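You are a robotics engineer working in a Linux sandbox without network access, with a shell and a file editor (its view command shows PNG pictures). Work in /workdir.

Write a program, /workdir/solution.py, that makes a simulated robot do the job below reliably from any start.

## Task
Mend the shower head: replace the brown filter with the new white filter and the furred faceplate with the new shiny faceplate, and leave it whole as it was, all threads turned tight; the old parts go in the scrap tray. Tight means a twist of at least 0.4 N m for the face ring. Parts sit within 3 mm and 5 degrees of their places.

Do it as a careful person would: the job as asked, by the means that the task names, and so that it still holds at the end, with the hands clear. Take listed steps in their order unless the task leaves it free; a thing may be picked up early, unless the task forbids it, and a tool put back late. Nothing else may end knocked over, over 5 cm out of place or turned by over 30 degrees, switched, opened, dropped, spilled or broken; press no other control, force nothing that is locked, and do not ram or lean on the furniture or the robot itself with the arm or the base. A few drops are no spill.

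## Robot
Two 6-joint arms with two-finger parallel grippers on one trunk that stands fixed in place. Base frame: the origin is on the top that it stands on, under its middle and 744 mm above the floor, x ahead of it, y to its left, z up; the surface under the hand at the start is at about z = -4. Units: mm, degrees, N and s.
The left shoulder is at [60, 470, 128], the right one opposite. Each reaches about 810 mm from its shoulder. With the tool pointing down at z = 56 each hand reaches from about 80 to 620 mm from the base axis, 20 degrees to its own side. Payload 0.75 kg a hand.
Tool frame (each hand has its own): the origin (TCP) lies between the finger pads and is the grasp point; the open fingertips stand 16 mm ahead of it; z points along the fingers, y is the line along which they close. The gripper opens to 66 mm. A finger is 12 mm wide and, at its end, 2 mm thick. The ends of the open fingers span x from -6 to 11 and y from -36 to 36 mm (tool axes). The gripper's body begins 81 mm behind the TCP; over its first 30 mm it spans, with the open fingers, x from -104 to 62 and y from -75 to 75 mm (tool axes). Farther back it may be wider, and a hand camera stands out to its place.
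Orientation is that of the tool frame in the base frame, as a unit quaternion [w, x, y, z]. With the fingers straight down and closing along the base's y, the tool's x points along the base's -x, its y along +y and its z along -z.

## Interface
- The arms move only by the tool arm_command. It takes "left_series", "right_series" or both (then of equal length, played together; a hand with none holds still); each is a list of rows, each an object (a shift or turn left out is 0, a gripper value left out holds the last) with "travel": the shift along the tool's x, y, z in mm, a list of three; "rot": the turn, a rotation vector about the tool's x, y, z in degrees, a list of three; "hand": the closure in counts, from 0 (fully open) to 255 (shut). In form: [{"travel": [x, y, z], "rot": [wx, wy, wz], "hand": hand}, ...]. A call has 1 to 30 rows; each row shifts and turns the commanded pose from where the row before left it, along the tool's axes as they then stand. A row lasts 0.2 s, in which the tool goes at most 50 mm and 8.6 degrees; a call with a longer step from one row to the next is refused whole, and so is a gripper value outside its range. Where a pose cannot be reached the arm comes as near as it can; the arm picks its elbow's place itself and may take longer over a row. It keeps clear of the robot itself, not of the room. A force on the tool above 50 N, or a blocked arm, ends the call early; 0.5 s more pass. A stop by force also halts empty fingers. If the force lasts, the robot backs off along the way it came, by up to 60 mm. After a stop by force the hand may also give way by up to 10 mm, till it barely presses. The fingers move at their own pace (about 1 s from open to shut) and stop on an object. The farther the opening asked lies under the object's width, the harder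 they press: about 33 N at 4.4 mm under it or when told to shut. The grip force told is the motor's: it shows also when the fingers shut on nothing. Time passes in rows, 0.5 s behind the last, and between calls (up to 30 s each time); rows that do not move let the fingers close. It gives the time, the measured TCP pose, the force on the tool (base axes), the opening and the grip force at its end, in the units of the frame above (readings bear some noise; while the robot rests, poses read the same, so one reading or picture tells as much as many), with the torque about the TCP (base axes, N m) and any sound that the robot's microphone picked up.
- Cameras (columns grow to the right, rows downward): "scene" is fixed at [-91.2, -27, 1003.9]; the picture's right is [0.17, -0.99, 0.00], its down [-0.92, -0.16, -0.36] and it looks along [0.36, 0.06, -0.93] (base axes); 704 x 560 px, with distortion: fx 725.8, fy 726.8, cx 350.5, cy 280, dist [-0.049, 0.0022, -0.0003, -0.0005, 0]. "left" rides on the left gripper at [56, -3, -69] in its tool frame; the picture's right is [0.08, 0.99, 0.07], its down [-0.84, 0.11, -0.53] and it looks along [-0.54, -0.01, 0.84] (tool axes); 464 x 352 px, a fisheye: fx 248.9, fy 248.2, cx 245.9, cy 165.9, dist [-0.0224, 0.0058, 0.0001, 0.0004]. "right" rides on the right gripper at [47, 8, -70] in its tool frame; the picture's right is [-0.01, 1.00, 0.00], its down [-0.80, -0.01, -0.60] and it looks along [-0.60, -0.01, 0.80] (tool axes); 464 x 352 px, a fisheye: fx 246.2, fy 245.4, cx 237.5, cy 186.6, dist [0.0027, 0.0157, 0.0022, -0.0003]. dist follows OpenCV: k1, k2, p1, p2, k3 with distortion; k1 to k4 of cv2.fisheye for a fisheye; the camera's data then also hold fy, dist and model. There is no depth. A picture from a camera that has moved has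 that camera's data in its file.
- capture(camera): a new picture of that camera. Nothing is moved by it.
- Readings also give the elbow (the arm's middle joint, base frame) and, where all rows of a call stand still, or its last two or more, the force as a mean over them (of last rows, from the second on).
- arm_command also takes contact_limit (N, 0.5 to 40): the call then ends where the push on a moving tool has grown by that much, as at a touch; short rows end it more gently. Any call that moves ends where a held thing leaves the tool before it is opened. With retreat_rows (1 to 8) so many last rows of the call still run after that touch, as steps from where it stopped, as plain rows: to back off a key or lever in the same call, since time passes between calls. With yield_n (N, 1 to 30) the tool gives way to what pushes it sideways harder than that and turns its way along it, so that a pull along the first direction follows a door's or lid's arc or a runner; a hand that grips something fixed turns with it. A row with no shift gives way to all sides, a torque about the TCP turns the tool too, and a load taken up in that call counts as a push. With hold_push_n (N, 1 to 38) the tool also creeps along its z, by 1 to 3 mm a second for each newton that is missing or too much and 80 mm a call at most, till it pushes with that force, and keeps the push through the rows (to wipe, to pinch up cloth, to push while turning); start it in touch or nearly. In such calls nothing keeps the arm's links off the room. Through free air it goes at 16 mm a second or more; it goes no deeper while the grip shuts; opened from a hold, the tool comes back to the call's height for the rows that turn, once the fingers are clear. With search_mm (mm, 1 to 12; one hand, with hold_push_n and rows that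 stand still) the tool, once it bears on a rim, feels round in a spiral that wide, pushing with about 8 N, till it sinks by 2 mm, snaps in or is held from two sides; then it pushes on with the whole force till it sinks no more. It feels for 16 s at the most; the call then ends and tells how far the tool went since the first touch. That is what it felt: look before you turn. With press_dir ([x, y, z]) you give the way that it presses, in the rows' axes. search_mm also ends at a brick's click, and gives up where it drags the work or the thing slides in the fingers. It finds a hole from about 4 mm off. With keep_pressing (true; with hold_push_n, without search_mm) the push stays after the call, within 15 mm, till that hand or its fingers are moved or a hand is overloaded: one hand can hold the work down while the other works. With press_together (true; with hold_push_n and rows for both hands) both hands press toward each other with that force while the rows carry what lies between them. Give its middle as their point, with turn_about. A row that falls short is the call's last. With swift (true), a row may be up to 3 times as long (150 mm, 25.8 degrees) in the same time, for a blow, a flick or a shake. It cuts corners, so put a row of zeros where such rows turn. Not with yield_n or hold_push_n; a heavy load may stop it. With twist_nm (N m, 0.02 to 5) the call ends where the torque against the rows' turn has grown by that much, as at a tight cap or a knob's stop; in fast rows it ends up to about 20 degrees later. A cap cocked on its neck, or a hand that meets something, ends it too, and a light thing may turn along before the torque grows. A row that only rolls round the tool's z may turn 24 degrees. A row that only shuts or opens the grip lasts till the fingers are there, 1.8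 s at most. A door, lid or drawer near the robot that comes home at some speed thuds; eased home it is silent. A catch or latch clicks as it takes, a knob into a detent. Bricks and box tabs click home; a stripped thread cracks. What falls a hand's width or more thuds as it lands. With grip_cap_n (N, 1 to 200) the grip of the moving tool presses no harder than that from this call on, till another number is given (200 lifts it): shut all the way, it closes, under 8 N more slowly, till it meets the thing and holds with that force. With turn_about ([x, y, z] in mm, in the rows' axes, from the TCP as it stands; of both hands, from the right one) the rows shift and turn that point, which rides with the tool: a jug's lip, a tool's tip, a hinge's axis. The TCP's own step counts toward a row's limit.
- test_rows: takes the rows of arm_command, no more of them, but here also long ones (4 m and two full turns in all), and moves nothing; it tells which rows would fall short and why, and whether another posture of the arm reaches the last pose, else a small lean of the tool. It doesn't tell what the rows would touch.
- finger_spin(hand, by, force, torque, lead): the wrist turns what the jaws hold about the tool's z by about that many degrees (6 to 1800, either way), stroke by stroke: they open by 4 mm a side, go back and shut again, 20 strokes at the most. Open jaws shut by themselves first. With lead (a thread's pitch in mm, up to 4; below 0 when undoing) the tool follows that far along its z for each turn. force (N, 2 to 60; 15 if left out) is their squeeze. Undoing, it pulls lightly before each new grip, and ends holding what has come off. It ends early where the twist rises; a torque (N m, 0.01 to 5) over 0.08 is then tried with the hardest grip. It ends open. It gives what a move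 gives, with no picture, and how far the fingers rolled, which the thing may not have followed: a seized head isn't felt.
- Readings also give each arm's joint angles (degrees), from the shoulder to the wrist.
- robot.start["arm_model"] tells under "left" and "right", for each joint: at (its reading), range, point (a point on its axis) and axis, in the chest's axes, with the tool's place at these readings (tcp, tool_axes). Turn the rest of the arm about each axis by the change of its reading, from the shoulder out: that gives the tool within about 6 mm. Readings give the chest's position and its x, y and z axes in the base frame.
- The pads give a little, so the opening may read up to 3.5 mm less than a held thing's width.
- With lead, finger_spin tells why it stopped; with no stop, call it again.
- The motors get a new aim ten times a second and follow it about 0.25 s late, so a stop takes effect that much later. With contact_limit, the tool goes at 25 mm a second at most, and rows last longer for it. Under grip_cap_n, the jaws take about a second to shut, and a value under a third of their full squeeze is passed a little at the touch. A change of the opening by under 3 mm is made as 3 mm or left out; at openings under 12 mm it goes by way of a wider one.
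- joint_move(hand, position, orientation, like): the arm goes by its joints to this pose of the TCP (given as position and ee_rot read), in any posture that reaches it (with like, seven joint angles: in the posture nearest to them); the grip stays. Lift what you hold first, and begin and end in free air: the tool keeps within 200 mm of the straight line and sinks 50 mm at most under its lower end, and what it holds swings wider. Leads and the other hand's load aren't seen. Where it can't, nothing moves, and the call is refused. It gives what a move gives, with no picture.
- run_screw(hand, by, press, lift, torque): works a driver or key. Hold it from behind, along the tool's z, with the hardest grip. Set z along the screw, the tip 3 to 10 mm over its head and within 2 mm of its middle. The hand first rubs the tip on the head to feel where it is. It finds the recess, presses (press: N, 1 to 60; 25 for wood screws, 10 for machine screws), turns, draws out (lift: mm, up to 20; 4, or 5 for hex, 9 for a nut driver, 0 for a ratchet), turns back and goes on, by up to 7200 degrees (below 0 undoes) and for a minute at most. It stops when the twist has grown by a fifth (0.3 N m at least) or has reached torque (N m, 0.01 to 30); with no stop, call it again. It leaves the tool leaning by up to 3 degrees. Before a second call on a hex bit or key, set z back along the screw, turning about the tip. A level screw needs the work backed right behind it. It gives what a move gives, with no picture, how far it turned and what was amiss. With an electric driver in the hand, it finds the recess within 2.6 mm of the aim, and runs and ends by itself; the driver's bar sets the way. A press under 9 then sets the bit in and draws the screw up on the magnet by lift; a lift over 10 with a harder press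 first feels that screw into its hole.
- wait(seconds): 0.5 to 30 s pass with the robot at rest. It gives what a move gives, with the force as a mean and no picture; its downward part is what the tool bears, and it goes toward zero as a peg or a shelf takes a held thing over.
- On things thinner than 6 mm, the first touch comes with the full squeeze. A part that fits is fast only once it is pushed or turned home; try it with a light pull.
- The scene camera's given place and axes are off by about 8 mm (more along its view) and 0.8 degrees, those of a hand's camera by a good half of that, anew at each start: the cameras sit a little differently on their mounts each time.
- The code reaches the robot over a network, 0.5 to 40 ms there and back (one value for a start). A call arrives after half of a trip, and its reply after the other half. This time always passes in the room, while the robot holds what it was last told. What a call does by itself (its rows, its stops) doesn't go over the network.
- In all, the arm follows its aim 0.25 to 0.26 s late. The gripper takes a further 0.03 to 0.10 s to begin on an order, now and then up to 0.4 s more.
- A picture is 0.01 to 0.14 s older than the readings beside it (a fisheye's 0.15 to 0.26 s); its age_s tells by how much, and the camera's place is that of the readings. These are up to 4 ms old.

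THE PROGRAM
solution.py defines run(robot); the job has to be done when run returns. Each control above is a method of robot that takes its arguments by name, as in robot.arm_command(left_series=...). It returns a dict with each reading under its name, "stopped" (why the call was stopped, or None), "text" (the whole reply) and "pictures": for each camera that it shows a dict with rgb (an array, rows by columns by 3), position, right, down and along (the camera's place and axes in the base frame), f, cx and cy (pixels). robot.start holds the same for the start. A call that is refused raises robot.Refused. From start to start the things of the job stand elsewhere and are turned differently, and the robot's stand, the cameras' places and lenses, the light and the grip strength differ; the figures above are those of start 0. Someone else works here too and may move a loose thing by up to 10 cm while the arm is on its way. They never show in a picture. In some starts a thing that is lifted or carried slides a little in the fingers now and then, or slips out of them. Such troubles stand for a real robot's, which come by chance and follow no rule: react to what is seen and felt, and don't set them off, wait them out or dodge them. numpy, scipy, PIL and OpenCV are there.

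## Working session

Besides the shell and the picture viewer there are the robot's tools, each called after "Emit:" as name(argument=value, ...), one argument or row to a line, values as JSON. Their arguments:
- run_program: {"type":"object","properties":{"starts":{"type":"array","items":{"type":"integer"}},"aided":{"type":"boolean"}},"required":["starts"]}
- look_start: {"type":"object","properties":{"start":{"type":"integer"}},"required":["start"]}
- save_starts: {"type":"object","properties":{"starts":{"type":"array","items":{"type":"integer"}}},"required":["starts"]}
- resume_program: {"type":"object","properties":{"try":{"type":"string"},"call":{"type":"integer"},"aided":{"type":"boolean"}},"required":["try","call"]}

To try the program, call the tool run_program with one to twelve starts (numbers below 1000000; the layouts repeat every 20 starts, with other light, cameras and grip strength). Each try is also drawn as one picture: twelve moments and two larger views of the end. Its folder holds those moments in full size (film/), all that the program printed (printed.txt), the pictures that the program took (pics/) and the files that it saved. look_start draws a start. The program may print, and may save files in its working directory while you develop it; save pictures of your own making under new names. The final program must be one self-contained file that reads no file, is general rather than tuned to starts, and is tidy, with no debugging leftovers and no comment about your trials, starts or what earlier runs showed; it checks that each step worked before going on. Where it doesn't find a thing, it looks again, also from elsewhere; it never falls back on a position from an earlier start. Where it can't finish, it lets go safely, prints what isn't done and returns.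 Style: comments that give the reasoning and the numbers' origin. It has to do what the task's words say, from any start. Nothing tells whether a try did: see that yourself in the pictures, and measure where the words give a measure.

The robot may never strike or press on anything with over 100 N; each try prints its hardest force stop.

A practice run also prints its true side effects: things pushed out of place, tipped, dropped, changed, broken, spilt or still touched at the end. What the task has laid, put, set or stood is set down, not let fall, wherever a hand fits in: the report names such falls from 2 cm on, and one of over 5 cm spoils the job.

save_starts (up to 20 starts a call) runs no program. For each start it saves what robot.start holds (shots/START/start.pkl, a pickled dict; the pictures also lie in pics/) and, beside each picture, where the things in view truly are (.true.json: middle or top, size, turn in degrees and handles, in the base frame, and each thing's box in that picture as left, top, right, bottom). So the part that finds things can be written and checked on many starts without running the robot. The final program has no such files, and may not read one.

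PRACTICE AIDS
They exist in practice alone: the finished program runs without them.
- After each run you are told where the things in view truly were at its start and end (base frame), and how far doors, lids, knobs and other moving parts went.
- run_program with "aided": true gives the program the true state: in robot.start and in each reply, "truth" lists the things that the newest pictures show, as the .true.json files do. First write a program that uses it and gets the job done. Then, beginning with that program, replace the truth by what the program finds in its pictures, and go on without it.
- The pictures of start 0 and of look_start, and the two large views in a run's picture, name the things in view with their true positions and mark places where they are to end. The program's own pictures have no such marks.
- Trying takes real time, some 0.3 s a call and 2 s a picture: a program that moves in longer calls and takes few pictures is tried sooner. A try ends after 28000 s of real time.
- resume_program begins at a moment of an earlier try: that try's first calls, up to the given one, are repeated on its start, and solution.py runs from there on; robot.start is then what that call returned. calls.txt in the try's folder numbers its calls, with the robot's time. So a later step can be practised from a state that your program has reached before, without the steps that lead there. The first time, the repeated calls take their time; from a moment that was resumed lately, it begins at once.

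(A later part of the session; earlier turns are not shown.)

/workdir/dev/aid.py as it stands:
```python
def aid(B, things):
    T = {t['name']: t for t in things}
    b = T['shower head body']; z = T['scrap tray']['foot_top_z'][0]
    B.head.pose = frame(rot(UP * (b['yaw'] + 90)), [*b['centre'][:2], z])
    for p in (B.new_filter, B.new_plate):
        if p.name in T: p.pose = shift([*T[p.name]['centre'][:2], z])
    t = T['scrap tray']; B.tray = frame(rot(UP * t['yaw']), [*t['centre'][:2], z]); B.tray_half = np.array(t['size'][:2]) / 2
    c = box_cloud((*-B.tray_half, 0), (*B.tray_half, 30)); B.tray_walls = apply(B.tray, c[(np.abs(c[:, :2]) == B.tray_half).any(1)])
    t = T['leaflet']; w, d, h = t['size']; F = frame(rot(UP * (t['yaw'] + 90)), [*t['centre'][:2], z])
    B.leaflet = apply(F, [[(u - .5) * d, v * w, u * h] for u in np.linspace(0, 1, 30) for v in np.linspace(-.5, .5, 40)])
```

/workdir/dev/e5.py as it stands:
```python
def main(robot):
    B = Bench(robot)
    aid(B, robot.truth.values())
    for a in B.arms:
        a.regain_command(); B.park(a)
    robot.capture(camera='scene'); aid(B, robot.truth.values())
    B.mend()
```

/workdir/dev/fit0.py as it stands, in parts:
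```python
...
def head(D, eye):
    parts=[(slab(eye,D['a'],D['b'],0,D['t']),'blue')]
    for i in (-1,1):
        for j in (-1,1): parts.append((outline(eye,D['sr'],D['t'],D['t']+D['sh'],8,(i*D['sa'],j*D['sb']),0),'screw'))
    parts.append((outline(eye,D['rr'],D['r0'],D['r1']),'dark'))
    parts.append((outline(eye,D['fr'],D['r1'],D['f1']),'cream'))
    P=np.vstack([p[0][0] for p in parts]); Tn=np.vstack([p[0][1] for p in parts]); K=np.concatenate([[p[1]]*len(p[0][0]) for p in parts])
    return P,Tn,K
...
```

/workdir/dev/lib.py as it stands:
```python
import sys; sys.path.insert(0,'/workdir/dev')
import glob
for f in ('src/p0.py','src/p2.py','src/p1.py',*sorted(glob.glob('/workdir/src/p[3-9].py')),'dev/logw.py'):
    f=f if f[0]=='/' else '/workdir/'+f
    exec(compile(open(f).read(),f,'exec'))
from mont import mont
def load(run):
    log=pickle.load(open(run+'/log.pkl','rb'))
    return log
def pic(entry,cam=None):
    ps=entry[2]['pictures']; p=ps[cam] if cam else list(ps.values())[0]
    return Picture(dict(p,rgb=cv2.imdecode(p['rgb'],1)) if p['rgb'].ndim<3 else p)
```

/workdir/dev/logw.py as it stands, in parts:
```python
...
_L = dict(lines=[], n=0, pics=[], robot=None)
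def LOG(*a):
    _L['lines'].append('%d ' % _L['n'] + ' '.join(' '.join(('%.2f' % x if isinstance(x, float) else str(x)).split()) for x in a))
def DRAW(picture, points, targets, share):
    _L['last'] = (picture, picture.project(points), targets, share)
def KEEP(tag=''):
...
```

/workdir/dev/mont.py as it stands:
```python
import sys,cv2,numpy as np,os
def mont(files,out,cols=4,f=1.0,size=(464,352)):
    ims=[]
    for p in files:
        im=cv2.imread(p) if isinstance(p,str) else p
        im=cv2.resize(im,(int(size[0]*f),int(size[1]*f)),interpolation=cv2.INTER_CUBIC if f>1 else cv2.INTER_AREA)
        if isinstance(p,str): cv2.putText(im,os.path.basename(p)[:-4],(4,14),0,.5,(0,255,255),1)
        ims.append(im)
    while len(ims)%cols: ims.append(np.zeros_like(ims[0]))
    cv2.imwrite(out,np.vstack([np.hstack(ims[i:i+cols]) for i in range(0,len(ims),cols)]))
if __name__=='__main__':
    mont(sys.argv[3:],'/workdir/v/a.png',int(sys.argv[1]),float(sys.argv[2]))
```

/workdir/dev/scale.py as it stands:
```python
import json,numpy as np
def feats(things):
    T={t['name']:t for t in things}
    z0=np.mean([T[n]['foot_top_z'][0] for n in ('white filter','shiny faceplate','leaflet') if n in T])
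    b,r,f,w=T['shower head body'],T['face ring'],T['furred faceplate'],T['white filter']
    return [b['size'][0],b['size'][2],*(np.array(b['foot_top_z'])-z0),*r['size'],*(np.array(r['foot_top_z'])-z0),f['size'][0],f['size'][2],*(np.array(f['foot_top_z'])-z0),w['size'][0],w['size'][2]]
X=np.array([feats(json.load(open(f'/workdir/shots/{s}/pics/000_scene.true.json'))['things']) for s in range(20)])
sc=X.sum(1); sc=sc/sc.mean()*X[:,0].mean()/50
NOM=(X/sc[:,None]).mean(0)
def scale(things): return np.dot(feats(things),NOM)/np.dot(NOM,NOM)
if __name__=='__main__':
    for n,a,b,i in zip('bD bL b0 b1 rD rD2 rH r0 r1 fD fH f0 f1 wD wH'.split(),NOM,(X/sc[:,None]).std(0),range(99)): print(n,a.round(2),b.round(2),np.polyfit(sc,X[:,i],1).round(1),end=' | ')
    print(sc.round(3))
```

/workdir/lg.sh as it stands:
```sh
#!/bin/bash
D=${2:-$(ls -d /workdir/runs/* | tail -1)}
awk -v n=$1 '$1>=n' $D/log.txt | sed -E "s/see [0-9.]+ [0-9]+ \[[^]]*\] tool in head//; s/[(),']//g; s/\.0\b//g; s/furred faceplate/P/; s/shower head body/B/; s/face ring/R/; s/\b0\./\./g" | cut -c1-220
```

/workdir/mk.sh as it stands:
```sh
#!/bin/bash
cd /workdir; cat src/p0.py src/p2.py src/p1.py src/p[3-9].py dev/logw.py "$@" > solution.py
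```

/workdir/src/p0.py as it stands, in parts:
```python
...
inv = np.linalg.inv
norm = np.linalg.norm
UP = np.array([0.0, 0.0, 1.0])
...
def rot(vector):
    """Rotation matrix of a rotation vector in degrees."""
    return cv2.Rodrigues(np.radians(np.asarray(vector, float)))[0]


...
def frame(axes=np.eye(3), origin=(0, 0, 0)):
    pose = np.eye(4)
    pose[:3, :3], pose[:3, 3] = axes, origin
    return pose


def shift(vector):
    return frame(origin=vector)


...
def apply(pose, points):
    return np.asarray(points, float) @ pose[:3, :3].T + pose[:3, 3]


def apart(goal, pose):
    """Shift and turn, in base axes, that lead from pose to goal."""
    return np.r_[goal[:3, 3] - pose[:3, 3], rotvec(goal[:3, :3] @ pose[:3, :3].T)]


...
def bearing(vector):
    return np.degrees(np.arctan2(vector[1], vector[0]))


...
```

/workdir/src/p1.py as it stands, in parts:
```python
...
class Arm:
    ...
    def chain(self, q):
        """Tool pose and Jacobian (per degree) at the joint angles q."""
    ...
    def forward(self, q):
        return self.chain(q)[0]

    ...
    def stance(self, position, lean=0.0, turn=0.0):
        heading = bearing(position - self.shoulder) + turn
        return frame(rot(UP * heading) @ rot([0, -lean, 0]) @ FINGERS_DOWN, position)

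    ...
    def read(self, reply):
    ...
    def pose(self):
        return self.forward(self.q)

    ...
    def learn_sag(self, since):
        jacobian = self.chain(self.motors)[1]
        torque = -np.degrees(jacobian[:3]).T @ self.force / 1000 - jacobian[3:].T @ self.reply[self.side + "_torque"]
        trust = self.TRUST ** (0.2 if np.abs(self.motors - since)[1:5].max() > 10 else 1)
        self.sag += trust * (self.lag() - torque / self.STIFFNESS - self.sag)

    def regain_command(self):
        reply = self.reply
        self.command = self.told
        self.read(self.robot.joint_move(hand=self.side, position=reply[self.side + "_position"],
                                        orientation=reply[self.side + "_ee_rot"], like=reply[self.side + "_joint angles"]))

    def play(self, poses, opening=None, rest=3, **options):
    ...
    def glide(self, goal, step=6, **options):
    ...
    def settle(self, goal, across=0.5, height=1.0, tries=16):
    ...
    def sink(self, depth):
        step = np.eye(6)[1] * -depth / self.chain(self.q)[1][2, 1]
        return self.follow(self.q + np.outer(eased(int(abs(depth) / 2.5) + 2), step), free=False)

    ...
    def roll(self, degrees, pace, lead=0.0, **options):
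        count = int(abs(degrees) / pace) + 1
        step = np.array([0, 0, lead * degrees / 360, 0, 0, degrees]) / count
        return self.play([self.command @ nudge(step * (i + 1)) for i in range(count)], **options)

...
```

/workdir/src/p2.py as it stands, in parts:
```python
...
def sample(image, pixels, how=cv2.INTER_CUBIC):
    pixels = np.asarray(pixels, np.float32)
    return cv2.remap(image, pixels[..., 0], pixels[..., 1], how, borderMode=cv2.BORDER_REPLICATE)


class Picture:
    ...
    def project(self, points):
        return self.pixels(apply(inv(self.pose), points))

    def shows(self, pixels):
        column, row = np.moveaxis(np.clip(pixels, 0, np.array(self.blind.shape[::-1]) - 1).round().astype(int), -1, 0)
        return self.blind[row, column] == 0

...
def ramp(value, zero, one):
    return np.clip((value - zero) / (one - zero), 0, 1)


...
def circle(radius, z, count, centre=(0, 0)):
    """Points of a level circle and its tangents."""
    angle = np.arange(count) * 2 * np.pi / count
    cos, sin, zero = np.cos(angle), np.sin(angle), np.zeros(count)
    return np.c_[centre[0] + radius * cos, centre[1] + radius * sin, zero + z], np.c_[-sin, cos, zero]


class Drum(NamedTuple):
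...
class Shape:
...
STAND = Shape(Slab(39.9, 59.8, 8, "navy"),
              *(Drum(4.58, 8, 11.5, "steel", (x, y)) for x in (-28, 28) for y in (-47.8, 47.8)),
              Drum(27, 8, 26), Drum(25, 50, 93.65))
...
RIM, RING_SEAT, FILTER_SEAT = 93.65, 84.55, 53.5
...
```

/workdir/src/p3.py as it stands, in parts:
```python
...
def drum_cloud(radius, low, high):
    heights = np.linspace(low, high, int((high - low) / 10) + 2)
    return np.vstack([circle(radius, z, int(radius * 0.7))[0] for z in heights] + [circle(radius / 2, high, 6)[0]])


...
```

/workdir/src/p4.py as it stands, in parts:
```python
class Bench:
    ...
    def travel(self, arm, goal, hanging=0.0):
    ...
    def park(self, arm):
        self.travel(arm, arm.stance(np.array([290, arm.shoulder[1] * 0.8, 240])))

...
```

```bash
cd /workdir && cat > dev/ed.py <<'E'
class Ed:
    def __init__(s,f): s.f='/workdir/'+f; s.s=open(s.f).read()
    def __enter__(s): return s
    def __exit__(s,t,*a):
        if t is None: open(s.f,'w').write(s.s)
    def r(s,a,b):
        assert a in s.s, 'missing: '+a
        s.s=s.s.replace(a,b)
    def b(s,a,b,new):
        i=s.s.index(a); j=s.s.index(b,i+1) if b else len(s.s); s.s=s.s[:i]+new+s.s[j:]
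E
python3 - <<'E'
exec(open('/workdir/dev/ed.py').read())
with Ed('src/p1.py') as e:
    e.b("    FRICTION =","\n    def __init__",'''    FRICTION = np.array([0.29, 0.72, 0.42, 0.15, 0.18, 0.35])
    SAG = np.array([0, -1.0, -0.45, 0.07, 0, 0])
''')
    e.r("self.sag, self.friction = np.zeros(6),","self.sag, self.friction = self.SAG.copy(),")
    e.b("    def learn_sag","    def regain_command","")
    e.r("        self.learn_sag(before)\n",""); e.r("rows, before = [], self.motors","rows = []")
    e.r("rest=3, **options","rest=2, **options")
    e.b("    def follow","    def swing",'''    relax, midend = 0.3, False
    def follow(self, path, free=True, boost=0.0):
        lag = self.lag()
        idle = lag + np.clip(self.sag - lag, -self.relax * self.friction, self.relax * self.friction)
        aim, sense, run, poses = self.q, np.zeros(6), np.zeros(6), []
        for q in path:
            move = np.where(np.abs(q - aim) > 0.03, q - aim, 0)
            run = np.where(move * sense < 0, 0, run) + np.abs(move)
            aim, sense = aim + move, np.where(move, np.sign(move), sense)
            poses.append(self.forward(aim - self.bias + np.where(sense, self.sag + sense * (self.friction + boost), idle)))
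        if self.midend: poses += [poses[-1]] * 2 + [self.forward(aim - self.bias + self.sag)]
        stopped = self.play(poses)
        if free and not stopped:
            short = np.clip(aim - self.q, -0.4, 0.4) * (run > 1)
            self.sag += 0.25 * short
            self.friction = np.maximum(self.friction + 0.1 * short * sense, 0.05)
        return stopped

''')
    e.r("        LOG('   settle', i, apart(goal, self.pose))","        if i > 12: LOG('   settle', i, apart(goal, self.pose))\n        return i")
E
cat > dev/e6.py <<'E'
def main(robot):
    B = Bench(robot); aid(B, robot.truth.values()); a = B.left; rng = np.random.default_rng(0)
    for a in B.arms: a.regain_command(); B.park(a)
    for a in B.arms:
        g0 = a.stance(np.array([250, a.shoulder[1] * .1, 175.])); B.travel(a, g0)
        for k in range(5): a.glide(shift([20, 20, 30]) @ g0); a.glide(g0)
        res = {}
        for k in range(10):
          for a.relax, a.midend in ((0, False), (1, False), (1, True)):
            for mode in ('sink', 'glide'):
                g = shift(rng.normal(0, 3, 3)) @ g0
                a.glide(shift(UP * 20) @ g); a.glide(g); e = (inv(g) @ a.pose)[:3, 3]; n = a.settle(g, .5, 1.5); q = a.q
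                a.sink(12) if mode == 'sink' else a.glide(shift(UP * -12) @ g, step=3)
                res.setdefault((a.relax, a.midend, mode), []).append(np.r_[e, n, (inv(g) @ a.pose)[:3, 3] - [0, 0, 12]])
        for k, v in res.items(): LOG(k, np.mean(v, 0), np.std(v, 0))
        LOG(a.sag, a.friction)
        B.park(a)
E
./mk.sh dev/aid.py dev/e6.py
```

```text
(no output)
```

Emit:
run_program(
  starts=[0],
  aided=true,
)

```text
start 0: the program ran to its end; ended at 1515 s after 851 calls; force stops 0; side effects: none; picture: runs/011_start0/film.png
truly, at the start (base frame, mm): white filter middle [301.0, -115.0, 22.0], turned -47.0 degrees; shiny faceplate middle [103.0, -8.0, 6.0], turned 15.0 degrees; face ring middle [278.0, 55.0, 85.0], turned -96.0 degrees; furred faceplate middle [278.0, 55.0, 96.0], turned -96.0 degrees; scrap top [134.0, 196.0, 0.0], turned -113.0 degrees; leaflet middle [515.0, -61.0, 124.0], turned -92.0 degrees; shower head body middle [278.0, 55.0, 45.0], turned -96.0 degrees; scrap tray middle [134.0, 196.0, 10.0], turned -113.0 degrees
truly, at the end (base frame, mm): white filter middle [301.0, -115.0, 22.0], turned -47.0 degrees; shiny faceplate middle [103.0, -8.0, 6.0], turned 15.0 degrees; face ring middle [278.0, 55.0, 85.0], turned -96.0 degrees; furred faceplate middle [278.0, 55.0, 96.0], turned -96.0 degrees; scrap top [134.0, 196.0, 0.0], turned -113.0 degrees; scrap tray middle [134.0, 196.0, 10.0], turned -113.0 degrees; shower head body middle [278.0, 55.0, 45.0], turned -96.0 degrees; leaflet middle [515.0, -61.0, 124.0], turned -92.0 degrees
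```

```bash
cd /workdir && ./lg.sh 0
```

```text
30 settle 13 [.08 .11 .72 .06 .1 .26]
49 settle 15 [ 1.01 -.3 .38 .06 .1 -.15]
163 settle 13 [-.21 -.34 .11 .28 .23 .26]
189 settle 15 [-.39 .5 .22 .06 .1 -.22]
375 settle 15 [ .37 -.2 .34 .22 .13 -.15]
432 0 False sink [-.11 .11 -.53 3.9 -.95 .07 .5 ] [.37 .53 1.1 4.41 .63 .59 1.04]
432 0 False glide [ .13 .18 -.58 7.7 .03 .02 .79] [.46 1.1 1.4 5.02 .45 .55 .8 ]
432 1 False sink [-.2 .02 -.16 1.4 -1.47 -. -1.06] [.37 .39 1.31 1.36 .38 .33 1.19]
432 1 False glide [-.15 -.04 -1.19 3.6 .01 -.02 -.1 ] [.5 .52 .84 4.45 .28 .45 .69]
432 1 True sink [-.43 .05 .06 3.5 -1.25 .19 .13] [.84 .86 1.03 2.38 .88 .33 1.18]
432 1 True glide [-.14 .09 -.6 3.3 .53 -.16 .42] [.93 .25 .73 2.65 .81 .57 .62]
432 [-.02 -1.1 -.73 .07 .03 -.06] [.24 .7 .48 .15 .09 .36]
543 settle 15 [ .08 -. .5 -.01 -.41 .05]
565 settle 15 [ .73 .27 .69 -.25 .38 -.52]
587 settle 15 [-.31 -.23 -.64 -.19 -.12 -.21]
614 settle 15 [ .34 -.48 -.82 -.29 -.6 .14]
678 settle 15 [-.31 1.08 -.07 -.35 -.09 -.27]
738 settle 14 [ .31 .02 .37 -.04 -.57 -.11]
850 0 False sink [ .02 .26 -.84 4. -.33 .06 .46] [.73 .47 .74 4.58 1.26 .69 1.91]
850 0 False glide [ .07 .51 -.11 3.7 .08 .5 -.18] [.48 .62 .99 4.29 .52 .6 1.1 ]
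850 1 False sink [-.09 .17 -.9 3.1 -1.28 -.13 -1.6 ] [.45 .36 .59 4.93 .59 .4 .76]
850 1 False glide [ .06 .08 -.14 2.1 .02 .13 -.26] [.73 .53 1.04 1.76 .46 .29 1.09]
850 1 True sink [-.35 .17 -.25 4.6 -.6 -.02 -1.31] [1.08 .42 1.78 5.46 .9 .3 1.52]
850 1 True glide [-.5 .52 -.98 4.6 .04 .06 -1.08] [1.03 .55 .83 4.36 1.33 .43 .81]
850 [ .04 -1.16 -.46 .07 -.05 -.07] [.34 .66 .48 .15 .07 .43]
```

```bash
cd /workdir && python3 - <<'E'
exec(open('/workdir/dev/ed.py').read())
with Ed('src/p1.py') as e:
    e.r("    relax, midend = 0.3, False\n","")
    e.b("        lag = self.lag()\n        idle","        aim, sense, run","")
    e.r("np.where(sense, self.sag + sense * (self.friction + boost), idle)","self.sag + sense * (self.friction + boost)")
    e.b("        if self.midend","        stopped =","")
    e.b("    def sink","    def press",'''    def correct(self, offset):
        self.bias = self.bias + np.linalg.lstsq(self.chain(self.q)[1], np.r_[offset, 0, 0, 0], rcond=1e-3)[0]

''')
    e.r("[0.29, 0.72, 0.42, 0.15, 0.18, 0.35]","[0.29, 0.7, 0.46, 0.15, 0.1, 0.37]")
    e.r("[0, -1.0, -0.45, 0.07, 0, 0]","[0, -1.0, -0.5, 0.07, 0, 0]")
with Ed('src/p2.py') as e:
    e.r('Shape(Drum(17.1, 0, 42.3), Drum(17.1, 42.3, 54.3, "brown"))','Shape(Drum(17.1, 0, 54.3, "brown"))')
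with Ed('src/p4.py') as e:
    e.r("""            LOG('   stand', seen.share, seen.count, apart(seen.pose, self.head.pose)[:3]); KEEP('stand')
""","""            offset = apply(self.head.pose, UP * RIM) - apply(seen.pose, UP * RIM)
            if norm(offset) > 0.6 or seen.share < 0.7: LOG('   stand', seen.share, seen.count, offset); KEEP('stand')
            if seen.share > 0.7 and seen.count > 40:
                arm.correct(offset)
                picture.pose = arm.pose @ arm.mount
""")
    e.r("[(other.shape, pose) for other, pose in hidden_by])","[(STAND, self.head.pose)] + [(other.shape, pose) for other, pose in hidden_by])")
    e.r("return seen.pose if seen.share > 0.55 else None","return seen.pose if seen.share > 0.4 else guess")
    e.b("            if stroke == 0:\n                tw","            arm.roll(-320","")
    e.r("-320 if stroke else -306","-320")
E
./mk.sh dev/aid.py dev/e5.py
```

```text
(no output)
```

Emit:
run_program(
  starts=[0],
  aided=true,
)

```text
start 0: the program ran to its end; ended at 1052 s after 544 calls; force stops 0; side effects: none; picture: runs/012_start0/film.png
truly, at the start (base frame, mm): white filter middle [301.0, -115.0, 22.0], turned -47.0 degrees; shiny faceplate middle [103.0, -8.0, 6.0], turned 15.0 degrees; face ring middle [278.0, 55.0, 85.0], turned -96.0 degrees; furred faceplate middle [278.0, 55.0, 96.0], turned -96.0 degrees; scrap top [134.0, 196.0, 0.0], turned -113.0 degrees; leaflet middle [515.0, -61.0, 124.0], turned -92.0 degrees; shower head body middle [278.0, 55.0, 45.0], turned -96.0 degrees; scrap tray middle [134.0, 196.0, 10.0], turned -113.0 degrees
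truly, at the end (base frame, mm): shiny faceplate middle [278.0, 55.0, 96.0], turned -78.0 degrees; face ring middle [278.0, 55.0, 85.0], turned -164.0 degrees; brown filter middle [144.0, 233.0, 26.0], turned -103.0 degrees; furred faceplate middle [120.0, 160.0, 10.0], turned -142.0 degrees; scrap top [134.0, 196.0, 0.0], turned -113.0 degrees; scrap tray middle [134.0, 196.0, 10.0], turned -113.0 degrees; shower head body middle [278.0, 55.0, 45.0], turned -99.0 degrees; leaflet middle [515.0, -61.0, 124.0], turned -92.0 degrees
```

```bash
cd /workdir && ./lg.sh 140
```

```text
142 see R .90 45 [ .01 .01 .03 .01 -.07]
142 in hand [ .39 .03 17.83] [-.77 .39] 54.80
143 down [ .36 -.5 .52 .07 -.01 .14] [ .69 -1.78 2.96]
144 truth [R [302 188 4] -95 1 B [278 55 45] -95 0]
145 pressed [ .36 -.5 .52 .07 -.01 .14] [-1.52 1.75 4.43]
146 truth [R [302 188 4] -95 1 B [278 55 45] -95 0]
150 plan P 4.60 left .00
154 stand .97 86 [ .93 .61 -.2 ]
154 see P .59 36 [-1.07 .17 -.09 .01 -.03]
156 see P .63 40 [ .05 .05 -.12 . -.01]
158 see P .58 36 [ .14 .16 -.26 -. -. ]
163 closed 39.60 40.26
167 see P .94 50 [-.22 -.85 -.29 .65 -.04]
167 in hand [-.63 .07 22.15] [-.54 .16] 39.60
169 see P .89 48 [ .04 .2 .2 1.41 -.04]
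169 in hand [-.43 .05 21.95] [-1.88 .57] 39.60
171 see P .74 40 [-.03 -.04 .1 .03 -.01]
171 in hand [-.48 .04 21.85] [-1.92 .57] 39.60
181 see P .69 37 [-.01 -.1 -.07 -.01 -.15]
181 in hand [-.57 .06 21.92] [-1.95 .42] 39.60
182 down [-.14 -.79 .39 -.17 .12 .08] [ .66 -1.05 6.34]
183 truth [P [120 161 11] -142 2 B [278 55 45] -95 0]
184 pressed [-.14 -.79 .39 -.17 .11 -.08] [.05 2.89 6.65]
185 truth [P [120 161 11] -142 2 B [278 55 45] -95 0]
189 pull plan 11.49 right 78 0 25 left 20 0 23
195 hold 45.90 [-1.05 .5 -1.07 -.19 -.4 .46] [-2.01 -5.58 2.17]
196 truth [B [278 55 45] -95 1]
197 hold 10 [-.84 .58 -1.08 -.08 -.44 .34] [-1.03 -2.94 13.83] [.26 -.06 .01]
198 truth [B [278 55 45] -95 1]
199 hold 20 [-.58 .7 -1.08 -.25 -.16 .33] [-.09 -.49 21.31] [.31 -.08 0]
200 truth [B [278 55 45] -95 1]
204 stand .67 39 [-.06 -.46 .27]
204 see brown filter .71 20 [-1.53 2.28 -.04 -.01 -.01]
206 stand .64 39 [ .32 -.31 .33]
206 see brown filter .79 22 [-.33 -.29 -.07 -.01 -.01]
208 stand .68 43 [ .14 -.39 .41]
208 see brown filter .69 18 [ .24 .11 -.41 .01 -.03]
214 closed 31.20 33.10
215 pull 1 [1.08 .22 1.94] [ .45 -2.12 -6.65] [-.56 .77 -1.29]
216 truth [B [278 55 45] -95 0 brown filter [278 56 76] -95 0]
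217 pull 2 [1.02 .6 6.92] [ 2.41 -4.96 -9.62] [-.58 .8 -1.28]
218 truth [B [278 55 45] -95 0 brown filter [278 56 81] -95 0]
219 pull 3 [ .73 .55 15.29] [ 2.09 -4.62 -9.58] [-.57 .79 -1.29]
220 truth [B [278 55 45] -95 0 brown filter [278 56 89] -95 1]
221 pull 4 [ .64 .61 22.57] [ 2.11 -3.91 -9.27] [-.56 .89 -1.28]
222 truth [B [278 55 45] -95 0 brown filter [278 57 97] -95 1]
227 see brown filter .98 50 [ 2.04 -5.07 -1.91 -1.95 -.37]
227 in hand [10.76 .19 59.4 ] [-17.83 -.06] 31.20
229 see brown filter .96 49 [ .16 -.82 -.52 -.9 -.27]
229 in hand [10.15 .06 60.16] [-16.93 .01] 31.20
231 see brown filter .88 45 [ .05 -.3 -.11 -.26 .1 ]
231 in hand [ 9.9 -. 60.35] [-16.73 .19] 31.20
240 see brown filter .94 48 [-.03 -.12 -. -.25 .04]
240 in hand [ 9.81 -.08 60.38] [-16.52 .31] 31.20
241 down [ .21 -.6 1.59 -.14 .22 .04] [ 2.02 -.48 3.2 ]
242 truth [B [278 55 45] -95 0 brown filter [148 229 31] -103 2]
243 pressed [-.1 -.18 .5 .19 .29 .11] [ .17 1.31 -.11]
244 truth [B [278 55 45] -95 0 brown filter [147 230 30] -103 2]
254 plan white filter 5.00 right 10.00
259 see white filter .89 54 [ 1.36 2.47 -.6 -.03 .03]
261 see white filter .90 55 [ .82 .64 -.97 .01 -.01]
263 see white filter .89 54 [ .74 .51 -.8 .02 . ]
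269 see white filter .90 55 [ .14 .06 .17 .03 -.04]
271 closed 31.30 33.10
274 see white filter .89 39 [.83 .34 .08 .12 .31]
274 in hand [ 5.55 -.64 57.52] [-9.72 .38] 31.20
276 see white filter .91 40 [-.15 .02 .02 .06 .18]
276 in hand [ 5.59 -.49 57.5 ] [-9.73 .2 ] 31.20
278 see white filter .89 39 [ .1 -.07 .02 -.11 -.17]
278 in hand [ 5.6 -.61 57.47] [-9.77 .4 ] 31.20
292 see white filter .89 39 [-.08 -.08 .03 -.09 .07]
292 in hand [ 5.71 -.56 57.43] [-9.88 .36] 31.20
293 down [ .17 .46 1.63 .4 -.16 .13] [1.49 2.17 4.89]
294 truth [white filter [277 53 78] -34 0 B [277 54 45] -96 2]
295 pressed [ .47 .56 -1.7 .15 -.19 .11] [-1.88 -6.29 2.04]
296 truth [white filter [277 54 75] -34 0 B [277 54 45] -96 2]
297 stand .95 74 [-.7 -1.11 .37]
301 stand .96 70 [.64 .91 .07]
301 see white filter .95 40 [ 1.29 2.4 -2.52 -.21 .19]
304 home 3 [-.28 1.22 1.19 .49 -.04 -.15] [ 1.84 2.65 10.09]
305 truth [white filter [279 56 74] -33 1 B [279 56 45] -96 1]
306 home 10 [-.38 .62 1.08 .49 -.04 -.16] [ 1.12 2.02 13.2 ]
307 truth [white filter [279 56 74] -33 0 B [279 55 45] -96 0]
308 home 20 [-1.02 -.47 1.15 .01 .07 -.21] [-2.5 -7.21 20.24]
309 truth [white filter [279 55 74] -33 1 B [278 55 45] -96 1]
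310 home 30 [-1.35 -2.35 .94 -.37 .21 -.05] [ 1.47 2.72 33.66]
311 truth [white filter [278 54 74] -33 2 B [278 54 45] -96 2]
315 see white filter 1.00 26 [ .95 .95 -2.02 .06 .01]
315 plan shiny faceplate 13.33 left 15.00
319 stand .97 100 [-.15 .89 -.07]
323 see shiny faceplate 1.00 74 [ 2.64 .5 -.19 .01 .01]
325 see shiny faceplate 1.00 74 [ .62 .74 -.44 .02 .01]
327 see shiny faceplate 1.00 74 [ .15 .15 -.22 .01 . ]
332 see shiny faceplate 1.00 74 [ .26 .06 .04 .02 -.02]
334 closed 39.30 40.26
338 see shiny faceplate 1.00 74 [ .13 .04 -.05 .19 -.16]
338 in hand [-.89 .13 21.63] [14.77 -.05] 39.30
340 see shiny faceplate 1.00 74 [ .01 .02 .01 .05 -.04]
340 in hand [-.87 .16 21.62] [14.74 -.11] 39.30
342 see shiny faceplate 1.00 74 [ . -. -.01 -. -.01]
342 in hand [-.88 .16 21.63] [14.75 -.11] 39.30
359 settle 15 [-.35 .31 1.47 .62 -.03 -.14]
360 see shiny faceplate 1.00 74 [ .01 .01 .02 .01 -.03]
360 in hand [-.87 .17 21.61] [14.75 -.15] 39.30
361 down [-.28 -.47 .5 -.08 -.4 -.03] [ 1.83 -1.42 2.43]
362 truth [shiny faceplate [277 55 98] -12 1 B [278 55 45] -96 0]
363 pressed [ .03 -.58 -.97 .03 -.2 -.01] [-1.76 4.38 1.56]
364 truth [shiny faceplate [277 55 96] -12 0 B [278 55 45] -96 0]
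369 see shiny faceplate 1.00 74 [-.24 -.91 -1.41 -.07 .34]
373 see R 1.00 66 [-.87 2.04 .37 -.01 -.01]
375 see R .98 65 [-.23 .39 -.56 .03 .02]
377 see R .97 64 [ .25 -.11 -.45 .04 .04]
380 see R .84 52 [ .33 -.21 -.2 .07 -.01]
382 closed 54.90 55.06
386 stand .99 69 [-1.06 -1.81 .26]
386 see R .92 46 [-.26 .18 .16 -.97 .55]
386 in hand [-.39 .24 18.93] [-.91 -.59] 54.80
388 see R .90 46 [ .05 -.23 .14 .15 .22]
388 in hand [-.16 .22 18.79] [-.73 -.79] 54.80
390 see R .82 41 [-.2 -.29 .77 -1.51 1.47]
390 in hand [ .09 .45 18.01] [-2.01 -2.45] 54.80
392 see R .74 37 [ .08 -.05 -.09 .1 -.26]
392 in hand [ .15 .38 18.09] [-1.95 -2.18] 54.80
393 down [-.71 -3.02 9.62 -.94 -.25 .01] [ 1.66 -3.72 14.69]
394 truth [R [278 52 102] 53 2 B [277 54 45] -96 2]
395 pressed [-1.21 -3.12 9.63 -.87 -.17 .01] [-3.19 7. 3.69]
396 truth [R [278 52 102] 53 2 B [277 54 45] -96 2]
398 screw 0 0 102.30 .18 -.67 122.77 [-1.45 1.39 5.68]
399 screw 0 1 102.00 .19 -.73 82.82 [ 1.68 -5.64 9.53]
400 screw 0 2 101.70 .19 -.23 42.34 [-.77 -.22 7.53]
401 screw 0 3 98.53 .08 -.25 2.37 [ .32 -.52 1.45]
402 screw 0 4 97.27 .10 -.40 -37.46 [ .33 -.96 1.68]
403 screw 0 5 96.13 .09 -.50 -77.35 [ 1.84 -4.5 2.08]
404 screw 0 6 95.71 .10 -.42 -117.44 [-.96 1.24 .32]
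405 screw 0 7 95.48 .11 -.55 -157.32 [ 1.2 -2.66 1.8 ]
406 truth [R [278 52 95] 93 2 B [278 55 45] -98 0]
414 closed 54.80 55.06
416 screw 1 0 95.49 .13 -.93 120.91 [ .63 -2.09 4.15]
417 screw 1 1 95.19 .17 -.68 80.66 [ .42 -1.91 3.89]
418 screw 1 2 94.98 .18 -.70 40.69 [ .2 -1.56 1.93]
419 screw 1 3 94.77 .15 -.73 .73 [-1.38 . 2.1 ]
420 screw 1 4 94.57 .13 -.52 -39.46 [-1.29 .61 1.61]
421 screw 1 5 94.16 .18 -.70 -79.28 [-3.23 4.61 1.6 ]
422 screw 1 6 93.85 .16 -.76 -119.22 [ 1.17 -4.12 9.44]
423 screw 1 7 93.73 .14 -.65 -159.34 [ .58 -2.76 6.25]
424 truth [R [279 55 91] 133 1 B [279 55 45] -99 1]
445 settle 15 [-.9 .2 .95 .2 .34 . ]
447 closed 55.40 55.06
449 screw 2 0 93.63 .12 -.62 120.63 [-3.04 3.31 3.35]
450 screw 2 1 93.45 .15 -.60 80.62 [-2.73 3.36 3.36]
451 screw 2 2 93.22 .15 -.56 40.58 [-.47 .62 6.55]
452 screw 2 3 92.93 .17 -.77 .81 [-1.82 2.73 3.75]
453 screw 2 4 92.82 .12 -.40 -39.55 [-1.24 .79 5.25]
454 screw 2 5 92.51 .14 -.51 -79.43 [-.79 .77 8.05]
455 screw 2 6 92.28 .11 -.23 -119.71 [-.14 .2 5.56]
456 screw 2 7 92.09 .17 -.22 -159.74 [-3.11 5.07 2.54]
457 truth [R [279 55 89] 173 0 B [278 55 45] -99 0]
475 closed 54.10 55.06
477 screw 3 0 91.77 .11 -.31 120.41 [-1.73 2.96 2.42]
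478 screw 3 1 91.68 .18 -.68 80.78 [ .25 -1.58 3.19]
479 screw 3 2 91.47 .16 -.81 40.92 [ .75 -2.24 4.57]
480 screw 3 3 91.28 .13 -.70 .82 [-.67 -1.09 4.29]
481 screw 3 4 90.86 .12 -.35 -39.51 [-1.85 .41 3.26]
482 screw 3 5 90.86 .19 -.81 -79.04 [-3.16 4.37 3.45]
483 screw 3 6 90.55 .20 -.87 -118.98 [-2.35 3.01 2.75]
484 screw 3 7 90.34 .13 -.30 -159.57 [-1.08 .7 4.77]
485 truth [R [279 56 87] -146 1 B [278 55 45] -99 1]
497 closed 55.40 55.06
499 screw 4 0 90.25 .09 -.38 120.21 [ .25 -1.29 7.91]
500 screw 4 1 89.94 .14 -.55 80.39 [ 1.07 -2.97 9.51]
501 screw 4 2 90.14 .18 -.52 40.37 [ .28 -.83 5.57]
502 screw 4 3 89.93 .15 -.45 .31 [-2.89 5.25 2.71]
503 screw 4 4 89.73 .10 -.28 -39.84 [-3.11 5.23 2.41]
504 screw 4 5 89.13 .13 -.16 -79.95 [-.08 -.85 5.65]
505 screw 4 6 88.89 .15 -.83 -119.29 [-.41 -.76 7.45]
506 screw 4 7 88.82 .10 -.34 -159.80 [-4.2 7.54 2.77]
507 truth [R [280 55 86] -105 1 B [279 55 45] -99 1]
518 closed 54.40 55.06
520 screw 5 0 88.52 .15 -.20 120.21 [-2.47 4.66 1.78]
521 ! arm_command 1018.30 {stopped: stopped in row 9 left hand: the torque grew by the amount asked; the commanded pose is now the measured one stopped in row 9 left hand: the torque grew by the amount asked; the command
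521 screw 5 1 88.52 .14 .00 107.12 [ 1.7 -3.7 1.8]
522 truth [R [279 55 85] -157 0 B [278 55 45] -100 0]
523 tight .39 -.94 107.05
524 tight .62 -1.57 106.69
525 tight .81 -1.59 105.70
526 tight .85 -1.97 105.09
527 tight .89 -1.90 104.01
528 tight .95 -2.11 103.23
529 tight 1.02 -2.39 102.51
530 tight 1.11 -2.42 101.53
531 tight 1.17 -2.50 100.62
532 tight 1.21 -2.96 100.08
533 tight 1.24 -3.01 99.13
534 tight 1.40 -2.92 98.03
535 tight 1.39 -2.95 97.06
536 tight 1.26 -2.72 95.84
537 tight 1.27 -2.99 95.10
538 tight 1.28 -2.73 93.85
539 truth [R [279 55 85] -166 0 B [278 55 45] -101 0]
```

```bash
cd /workdir && python3 - <<'E'
exec(open('/workdir/dev/ed.py').read())
with Ed('src/p2.py') as e:
    e.r('''        }

    def pixels''','''        }
        steep = ndimage.gaussian_gradient_magnitude(np.log(self.light + 0.2), 0.8)
        plain = ramp(np.abs(bluish), 0.2, 0.1) * ramp(np.abs(reddish), 0.2, 0.1)
        self.tones["speckled"] = ramp(ndimage.maximum_filter(steep, 3), 0.025, 0.06) * plain * ramp(
            ndimage.median_filter(self.light, 5), 0.45, 0.7)

    def pixels''')
    e.r('''    def mask_fingers''','''    def plan_view(self, image, z):
        pixels = self.project(GRID + UP * z)
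        return sample(image, pixels, cv2.INTER_LINEAR) * self.shows(pixels)

    def mask_fingers''')
    e.s+='''

CELL = 2.5
GRID = np.stack(np.meshgrid(np.arange(-90, 620, CELL), np.arange(-520, 520, CELL), [0], indexing="ij"), -1)[:, :, 0]


def disc_mean(view, outer, inner=-1):
    distance = CELL * norm(np.mgrid[-24:25, -24:25], axis=0)
    kernel = ((distance <= outer) & (distance > inner)).astype(np.float32)
    return np.maximum(cv2.filter2D(view.astype(np.float32), -1, kernel / kernel.sum(), borderType=cv2.BORDER_CONSTANT), 0)


def peaks(score, least):
    found = []
    while score.max() > least and len(found) < 4:
        found.append(GRID[np.unravel_index(score.argmax(), score.shape)])
        DBG(score.max())
        score = score * (norm(GRID - found[-1], axis=2) > 50)
    return found


def largest_patch(mask):
    labels, count = ndimage.label(ndimage.binary_opening(mask, iterations=2))
    return labels == 1 + np.bincount(labels.ravel(), minlength=2)[1:].argmax()


def spot_heads(picture, table):
    cream, black, navy = (picture.plan_view(picture.tones[tone], table + z) for tone, z in (("cream", 113), ("black", 98), ("navy", 8)))
    score = disc_mean(cream, 16) * disc_mean(black, 29, 22) * disc_mean(navy, 60, 30) * (norm(GRID, axis=2) > 90)
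    return [spot + UP * table for spot in peaks(score, 0.04)]


def red_cells(picture, table):
    return np.all([picture.plan_view(picture.tones["red"], table + z) > 0.5 for z in (6, 28)], axis=0)


def spot_tray(picture, table):
    cells = GRID[largest_patch(red_cells(picture, table))]
    if len(cells) < 1000:
        return None
    centre, (length, width), yaw = cv2.minAreaRect(cells[:, :2].astype(np.float32))
    return frame(rot(UP * (yaw + 90 * (width > length))), [*centre, table]), np.sort([length, width])[::-1] / 2


def spot_leaflet(picture, table):
    paper = (picture.colour[..., 0] > 1.25) & (picture.colour[..., 2] < 1.03 * picture.colour[..., 0]) & (picture.colour[..., 1] > 1.15)
    return picture.plan_view(paper.astype(np.float32), table) > 0.5
'''
with Ed('dev/logw.py') as e:
    e.r("def DRAW(","def DBG(v): _L.setdefault('dbg', []).append(v)\ndef DRAW(")
E
cat > dev/t2.py <<'E'
exec(open('/workdir/dev/lib.py').read())
import json
ims=[]
for s in range(20):
    st=pickle.load(open(f'shots/{s}/start.pkl','rb')); th=[t for c in ('scene','left','right') for t in json.load(open(f'shots/{s}/pics/000_{c}.true.json'))['things']]
    T={t['name']:t for t in th}; P=Picture(st['pictures']['scene']); _L['dbg']=[]
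    h=spot_heads(P,-5); off=(h[0][:2]-T['face ring']['centre'][:2]) if h else 0
    tr=spot_tray(P,-5); t=T.get('scrap tray')
    print(s,'head',off,np.array(_L['dbg']),'tray',*((tr[0][:2,3]-t['centre'][:2]-off).round(),(2*tr[1]-t['size'][:2]).round(),round((bearing(tr[0][:3,0])-t['yaw']+90)%180-90)) if tr and t else '-')
    v=np.dstack([disc_mean(P.plan_view(P.tones['blue']**2,45),15),disc_mean(P.plan_view(P.tones['speckled'],13),20),spot_leaflet(P,-5)*.7])
    v=(v*255).clip(0,255).astype(np.uint8).copy()
    for n in ('white filter','shiny faceplate'):
        if n in T: c=T[n]['centre']; cv2.circle(v,(int((c[1]+520)/CELL),int((c[0]+90)/CELL)),14,(255,255,255) if n[0]=='s' else (255,255,0),1)
    ims.append(v[::-1,::-1].copy())
mont(ims,'v/a.png',5,.9,(416,284))
E
python3 dev/t2.py
```

```text
0 head [-13. -15.] [0.35] tray [ 2. -3.] [-4. -1.] 0
1 head [ -8. -13.] [0.44] tray [-1. -2.] [1. 1.] 0
2 head [-0.5 -8.5] [0.39 0.13 0.09 0.06] tray [15. -4.] [ -2. -28.] 0
3 head [18.   1.5] [0.44 0.04] tray [-0.  3.] [3. 2.] -1
4 head [-3.   7.5] [0.34] tray [-1.  2.] [0. 1.] 1
5 head [20.5 -9. ] [0.37] tray [0. 1.] [4. 3.] 0
6 head [ 2.5 -6. ] [0.3  0.1  0.06 0.06] tray [8. 6.] [-0. -0.] 0
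7 head [ 0.5 -5. ] [0.3] tray [ 5. -3.] [-3. -2.] -1
8 head [1.5 6. ] [0.41 0.06 0.05 0.04] tray [-7. -5.] [-6. -3.] 1
9 head [  3. -17.] [0.4  0.12 0.08 0.07] tray [10.  7.] [3. 2.] -1
10 head [12.5  0.5] [0.39] tray [-4.  0.] [0. 0.] 0
11 head [-8.  2.] [0.45 0.05 0.05 0.04] tray [-1. -4.] [-5. -1.] 0
12 head [-15. -23.] [0.29 0.07 0.05 0.04] tray [ 8. -0.] [-2. -4.] 0
13 head [-6.5  4.5] [0.39] tray [-3.  4.] [3. 3.] 0
14 head [-13.5  -8. ] [0.36] tray [ 0. -2.] [3. 2.] 1
15 head [4.5 9.5] [0.38 0.08 0.06] tray [-4. -1.] [2. 2.] 1
16 head [-24.5  15. ] [0.42 0.13 0.11 0.11] tray [  8. -13.] [-3. -2.] 0
17 head [-13.   -3.5] [0.32] tray [ 4. -1.] [-2. -0.] 0
18 head [-0.5  0.5] [0.4  0.04] tray -
19 head [ 7.  13.5] [0.33 0.12 0.06 0.05] tray [-2.  1.] [3. 3.] 0
```

View /workdir/v/a.png

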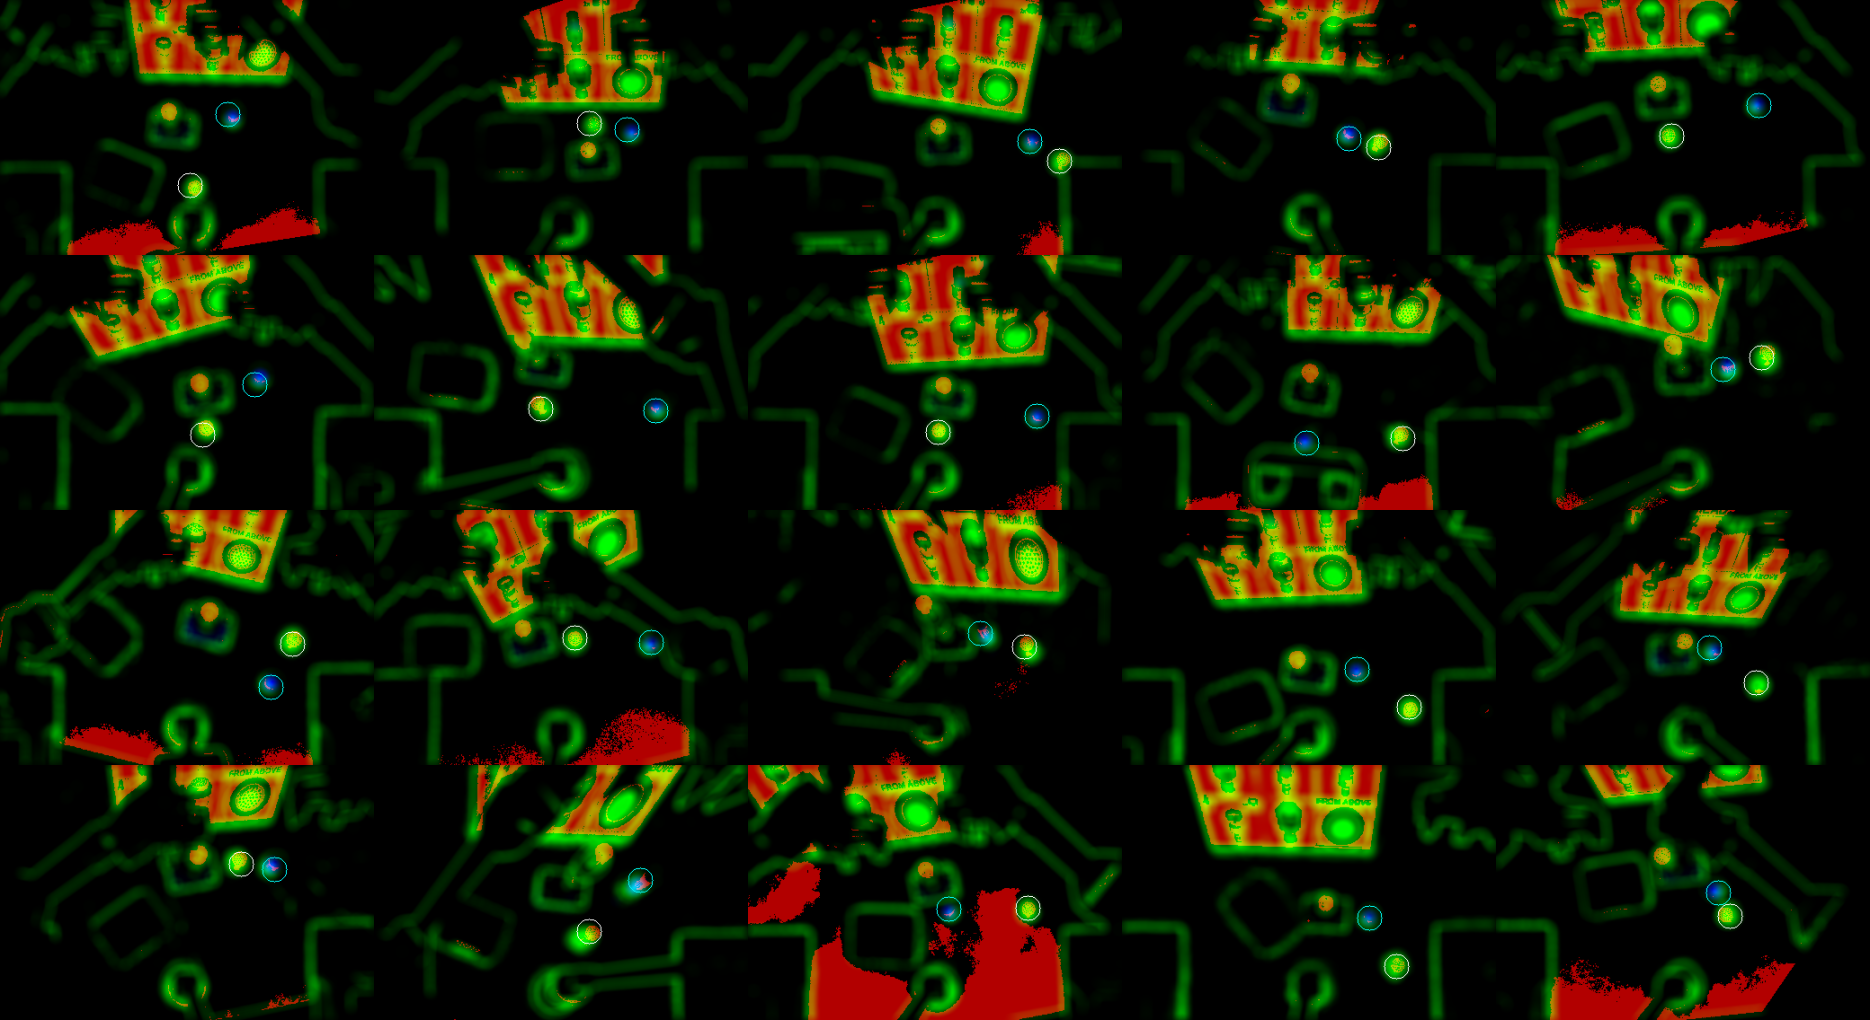

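```bash
cd /workdir && python3 - <<'E'
exec(open('/workdir/dev/ed.py').read())
with Ed('src/p2.py') as e:
    e.b("def spot_leaflet",None,'''def spot_leaflet(picture, table, size):
    red, green, blue = np.moveaxis(picture.colour, 2, 0)
    white = np.percentile(picture.plan_view(red, table)[GRID[..., 0] > 350], 97)
    paper = ndimage.grey_closing(((np.minimum(red, 1.08 * green) > max(0.8 * white, 1.15)) & (blue < 1.03 * red)).astype(np.float32), 5)
    up, across = np.mgrid[-0.175:1.2:0.05, -0.615:0.63:0.03].reshape(2, -1)
    sheet = np.c_[193 * up, 421 * across, 266 * up] * size
    inside = (np.abs(up - 0.5) < 0.5) & (np.abs(across) < 0.5)

    def placed(x):
        return apply(frame(rot(UP * x[2] / 4), [x[0], x[1], table]), sheet)

    def score(x):
        pixels = picture.project(placed(x))
        return (sample(paper, pixels[None], cv2.INTER_LINEAR)[0] * picture.shows(pixels)) @ (2 * inside - 1)

    best = max(np.mgrid[330:600:50, -300:301:60, -120:121:60].reshape(3, -1).T, key=score)
    for step in (30, 20, 15, 10, 6, 4):
        best = max(best + step * np.mgrid[-1:2, -1:2, -1:2].reshape(3, -1).T, key=score)
    DBG(best); DBG(score(best) / inside.sum())
    return placed(best)[(np.abs(up - 0.5) < 0.55) & (np.abs(across) < 0.53)] if score(best) > 0.2 * inside.sum() else None
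''')
E
cat > dev/t2.py <<'E'
exec(open('/workdir/dev/lib.py').read())
import json
from scale import scale
for s in range(20):
    st=pickle.load(open(f'shots/{s}/start.pkl','rb')); th=[t for c in ('scene','left','right') for t in json.load(open(f'shots/{s}/pics/000_{c}.true.json'))['things']]
    T={t['name']:t for t in th}; P=Picture(st['pictures']['scene']); _L['dbg']=[]
    h=spot_heads(P,-5); off=(h[0][:2]-T['face ring']['centre'][:2]); P.pose[:2,3]-=off
    sc=scale(th); spot_leaflet(P,-5,sc); b,q=_L['dbg'][-2:]; t=T['leaflet']; yaw=t['yaw']+90
    foot=np.array(t['centre'])-rot(UP*yaw)[:,0]*t['size'][1]/2
    print(s,(np.array(t['size'])/sc).round(),yaw,(b[:2]-foot[:2]).round(),round(b[2]/4-yaw),'%.2f'%q,end=' | ')
E
python3 dev/t2.py
```

```text
0 [422. 193. 267.] -2.0 [-3. -0.] 2 0.52 | 1 [455. 209. 287.] 0.0 [  2. -22.] 2 0.37 | 2 [436. 200. 275.] -9.0 [-4. -8.] 0 0.48 | 3 [406. 186. 257.] -3.0 [ 40. -22.] 51 0.42 | 4 [469. 215. 296.] 2.0 [-11.   3.] 2 0.55 | 5 [426. 195. 269.] 16.0 [ 1. -4.] 0 0.51 | 6 [450. 207. 285.] -1.0 [ 2. 14.] 2 0.48 | 7 [458. 210. 290.] 4.0 [-5. 65.] 1 0.42 | 8 [392. 180. 248.] -3.0 [ -1. -15.] 0 0.31 | 9 [383. 176. 242.] -13.0 [-11.  27.] -10 0.40 | 10 [395. 181. 250.] -13.0 [ 7. 23.] -8 0.52 | 11 [455. 208. 287.] 27.0 [-13.  -4.] -6 0.51 | 12 [439. 201. 277.] -4.0 [-2.  3.] 4 0.41 | 13 [405. 185. 256.] 2.0 [1. 3.] 0 0.52 | 14 [418. 191. 264.] -4.0 [ 3. -9.] 2 0.43 | 15 [413. 189. 261.] 4.0 [2. 4.] 0 0.49 | 16 [421. 193. 265.] -2.0 [-13.  -1.] -2 0.38 | 17 [485. 222. 306.] 8.0 [120.   4.] -4 0.51 | 18 [468. 214. 296.] -2.0 [ 2. 19.] 0 0.73 | 19 [434. 198. 274.] 6.0 [-21. -15.] 4 0.70 | 
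```

```bash
cd /workdir && python3 - <<'E'
exec(open('/workdir/dev/ed.py').read())
with Ed('src/p2.py') as e:
    e.b("def spot_leaflet",None,'''def spot_leaflet(picture, table):
    red, green, blue = (picture.plan_view(picture.colour[..., i], table) for i in range(3))
    printed = (disc_mean(picture.plan_view(picture.tones["speckled"], table), 55) > 0.13) & (GRID[..., 0] > 280)
    white = np.percentile((red * printed)[GRID[..., 0] > 350], 98)
    paper = printed & (np.minimum(red, 1.08 * green) > max(0.87 * white, 1.15)) & (blue < 1.03 * red)
    paper = ndimage.binary_opening(ndimage.binary_closing(paper, iterations=2), iterations=3)
    cells = GRID[largest_patch(paper)]
    if len(cells) < 1000:
        return None
    hull = cv2.convexHull(cells[:, :2].astype(np.float32))[:, 0]
    foot = np.vstack([np.linspace(a, b, int(norm(b - a) / 10) + 2) for a, b in zip(hull, np.roll(hull, -1, 0))
                      if a[1] - b[1] > 0.5 * norm(b - a)])
    return np.vstack([np.c_[foot, 0 * foot[:, 0]] + [0.72 * z, 0, table + z] for z in range(0, 300, 10)])
''')
E
cat > dev/t2.py <<'E'
exec(open('/workdir/dev/lib.py').read())
import json
from scale import scale
ims=[]
for s in range(20):
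    st=pickle.load(open(f'shots/{s}/start.pkl','rb')); th=[t for c in ('scene','left','right') for t in json.load(open(f'shots/{s}/pics/000_{c}.true.json'))['things']]
    T={t['name']:t for t in th}; P=Picture(st['pictures']['scene']); _L['dbg']=[]
    h=spot_heads(P,-5); cv2.fillConvexPoly(P.blind,cv2.convexHull(P.project(drum_cloud(36,0,122)+h[0]).astype(np.int32)),1)
    c=spot_leaflet(P,-5); im=P.rgb[...,::-1].astype(np.uint8).copy()
    if c is not None:
      for u in P.project(c): cv2.circle(im,tuple(int(x) for x in u),1,(255,0,255),-1)
    ims.append(im)
mont(ims,'v/a.png',5,.5,(704,560))
E
python3 dev/t2.py
```

```text
(no output)
```

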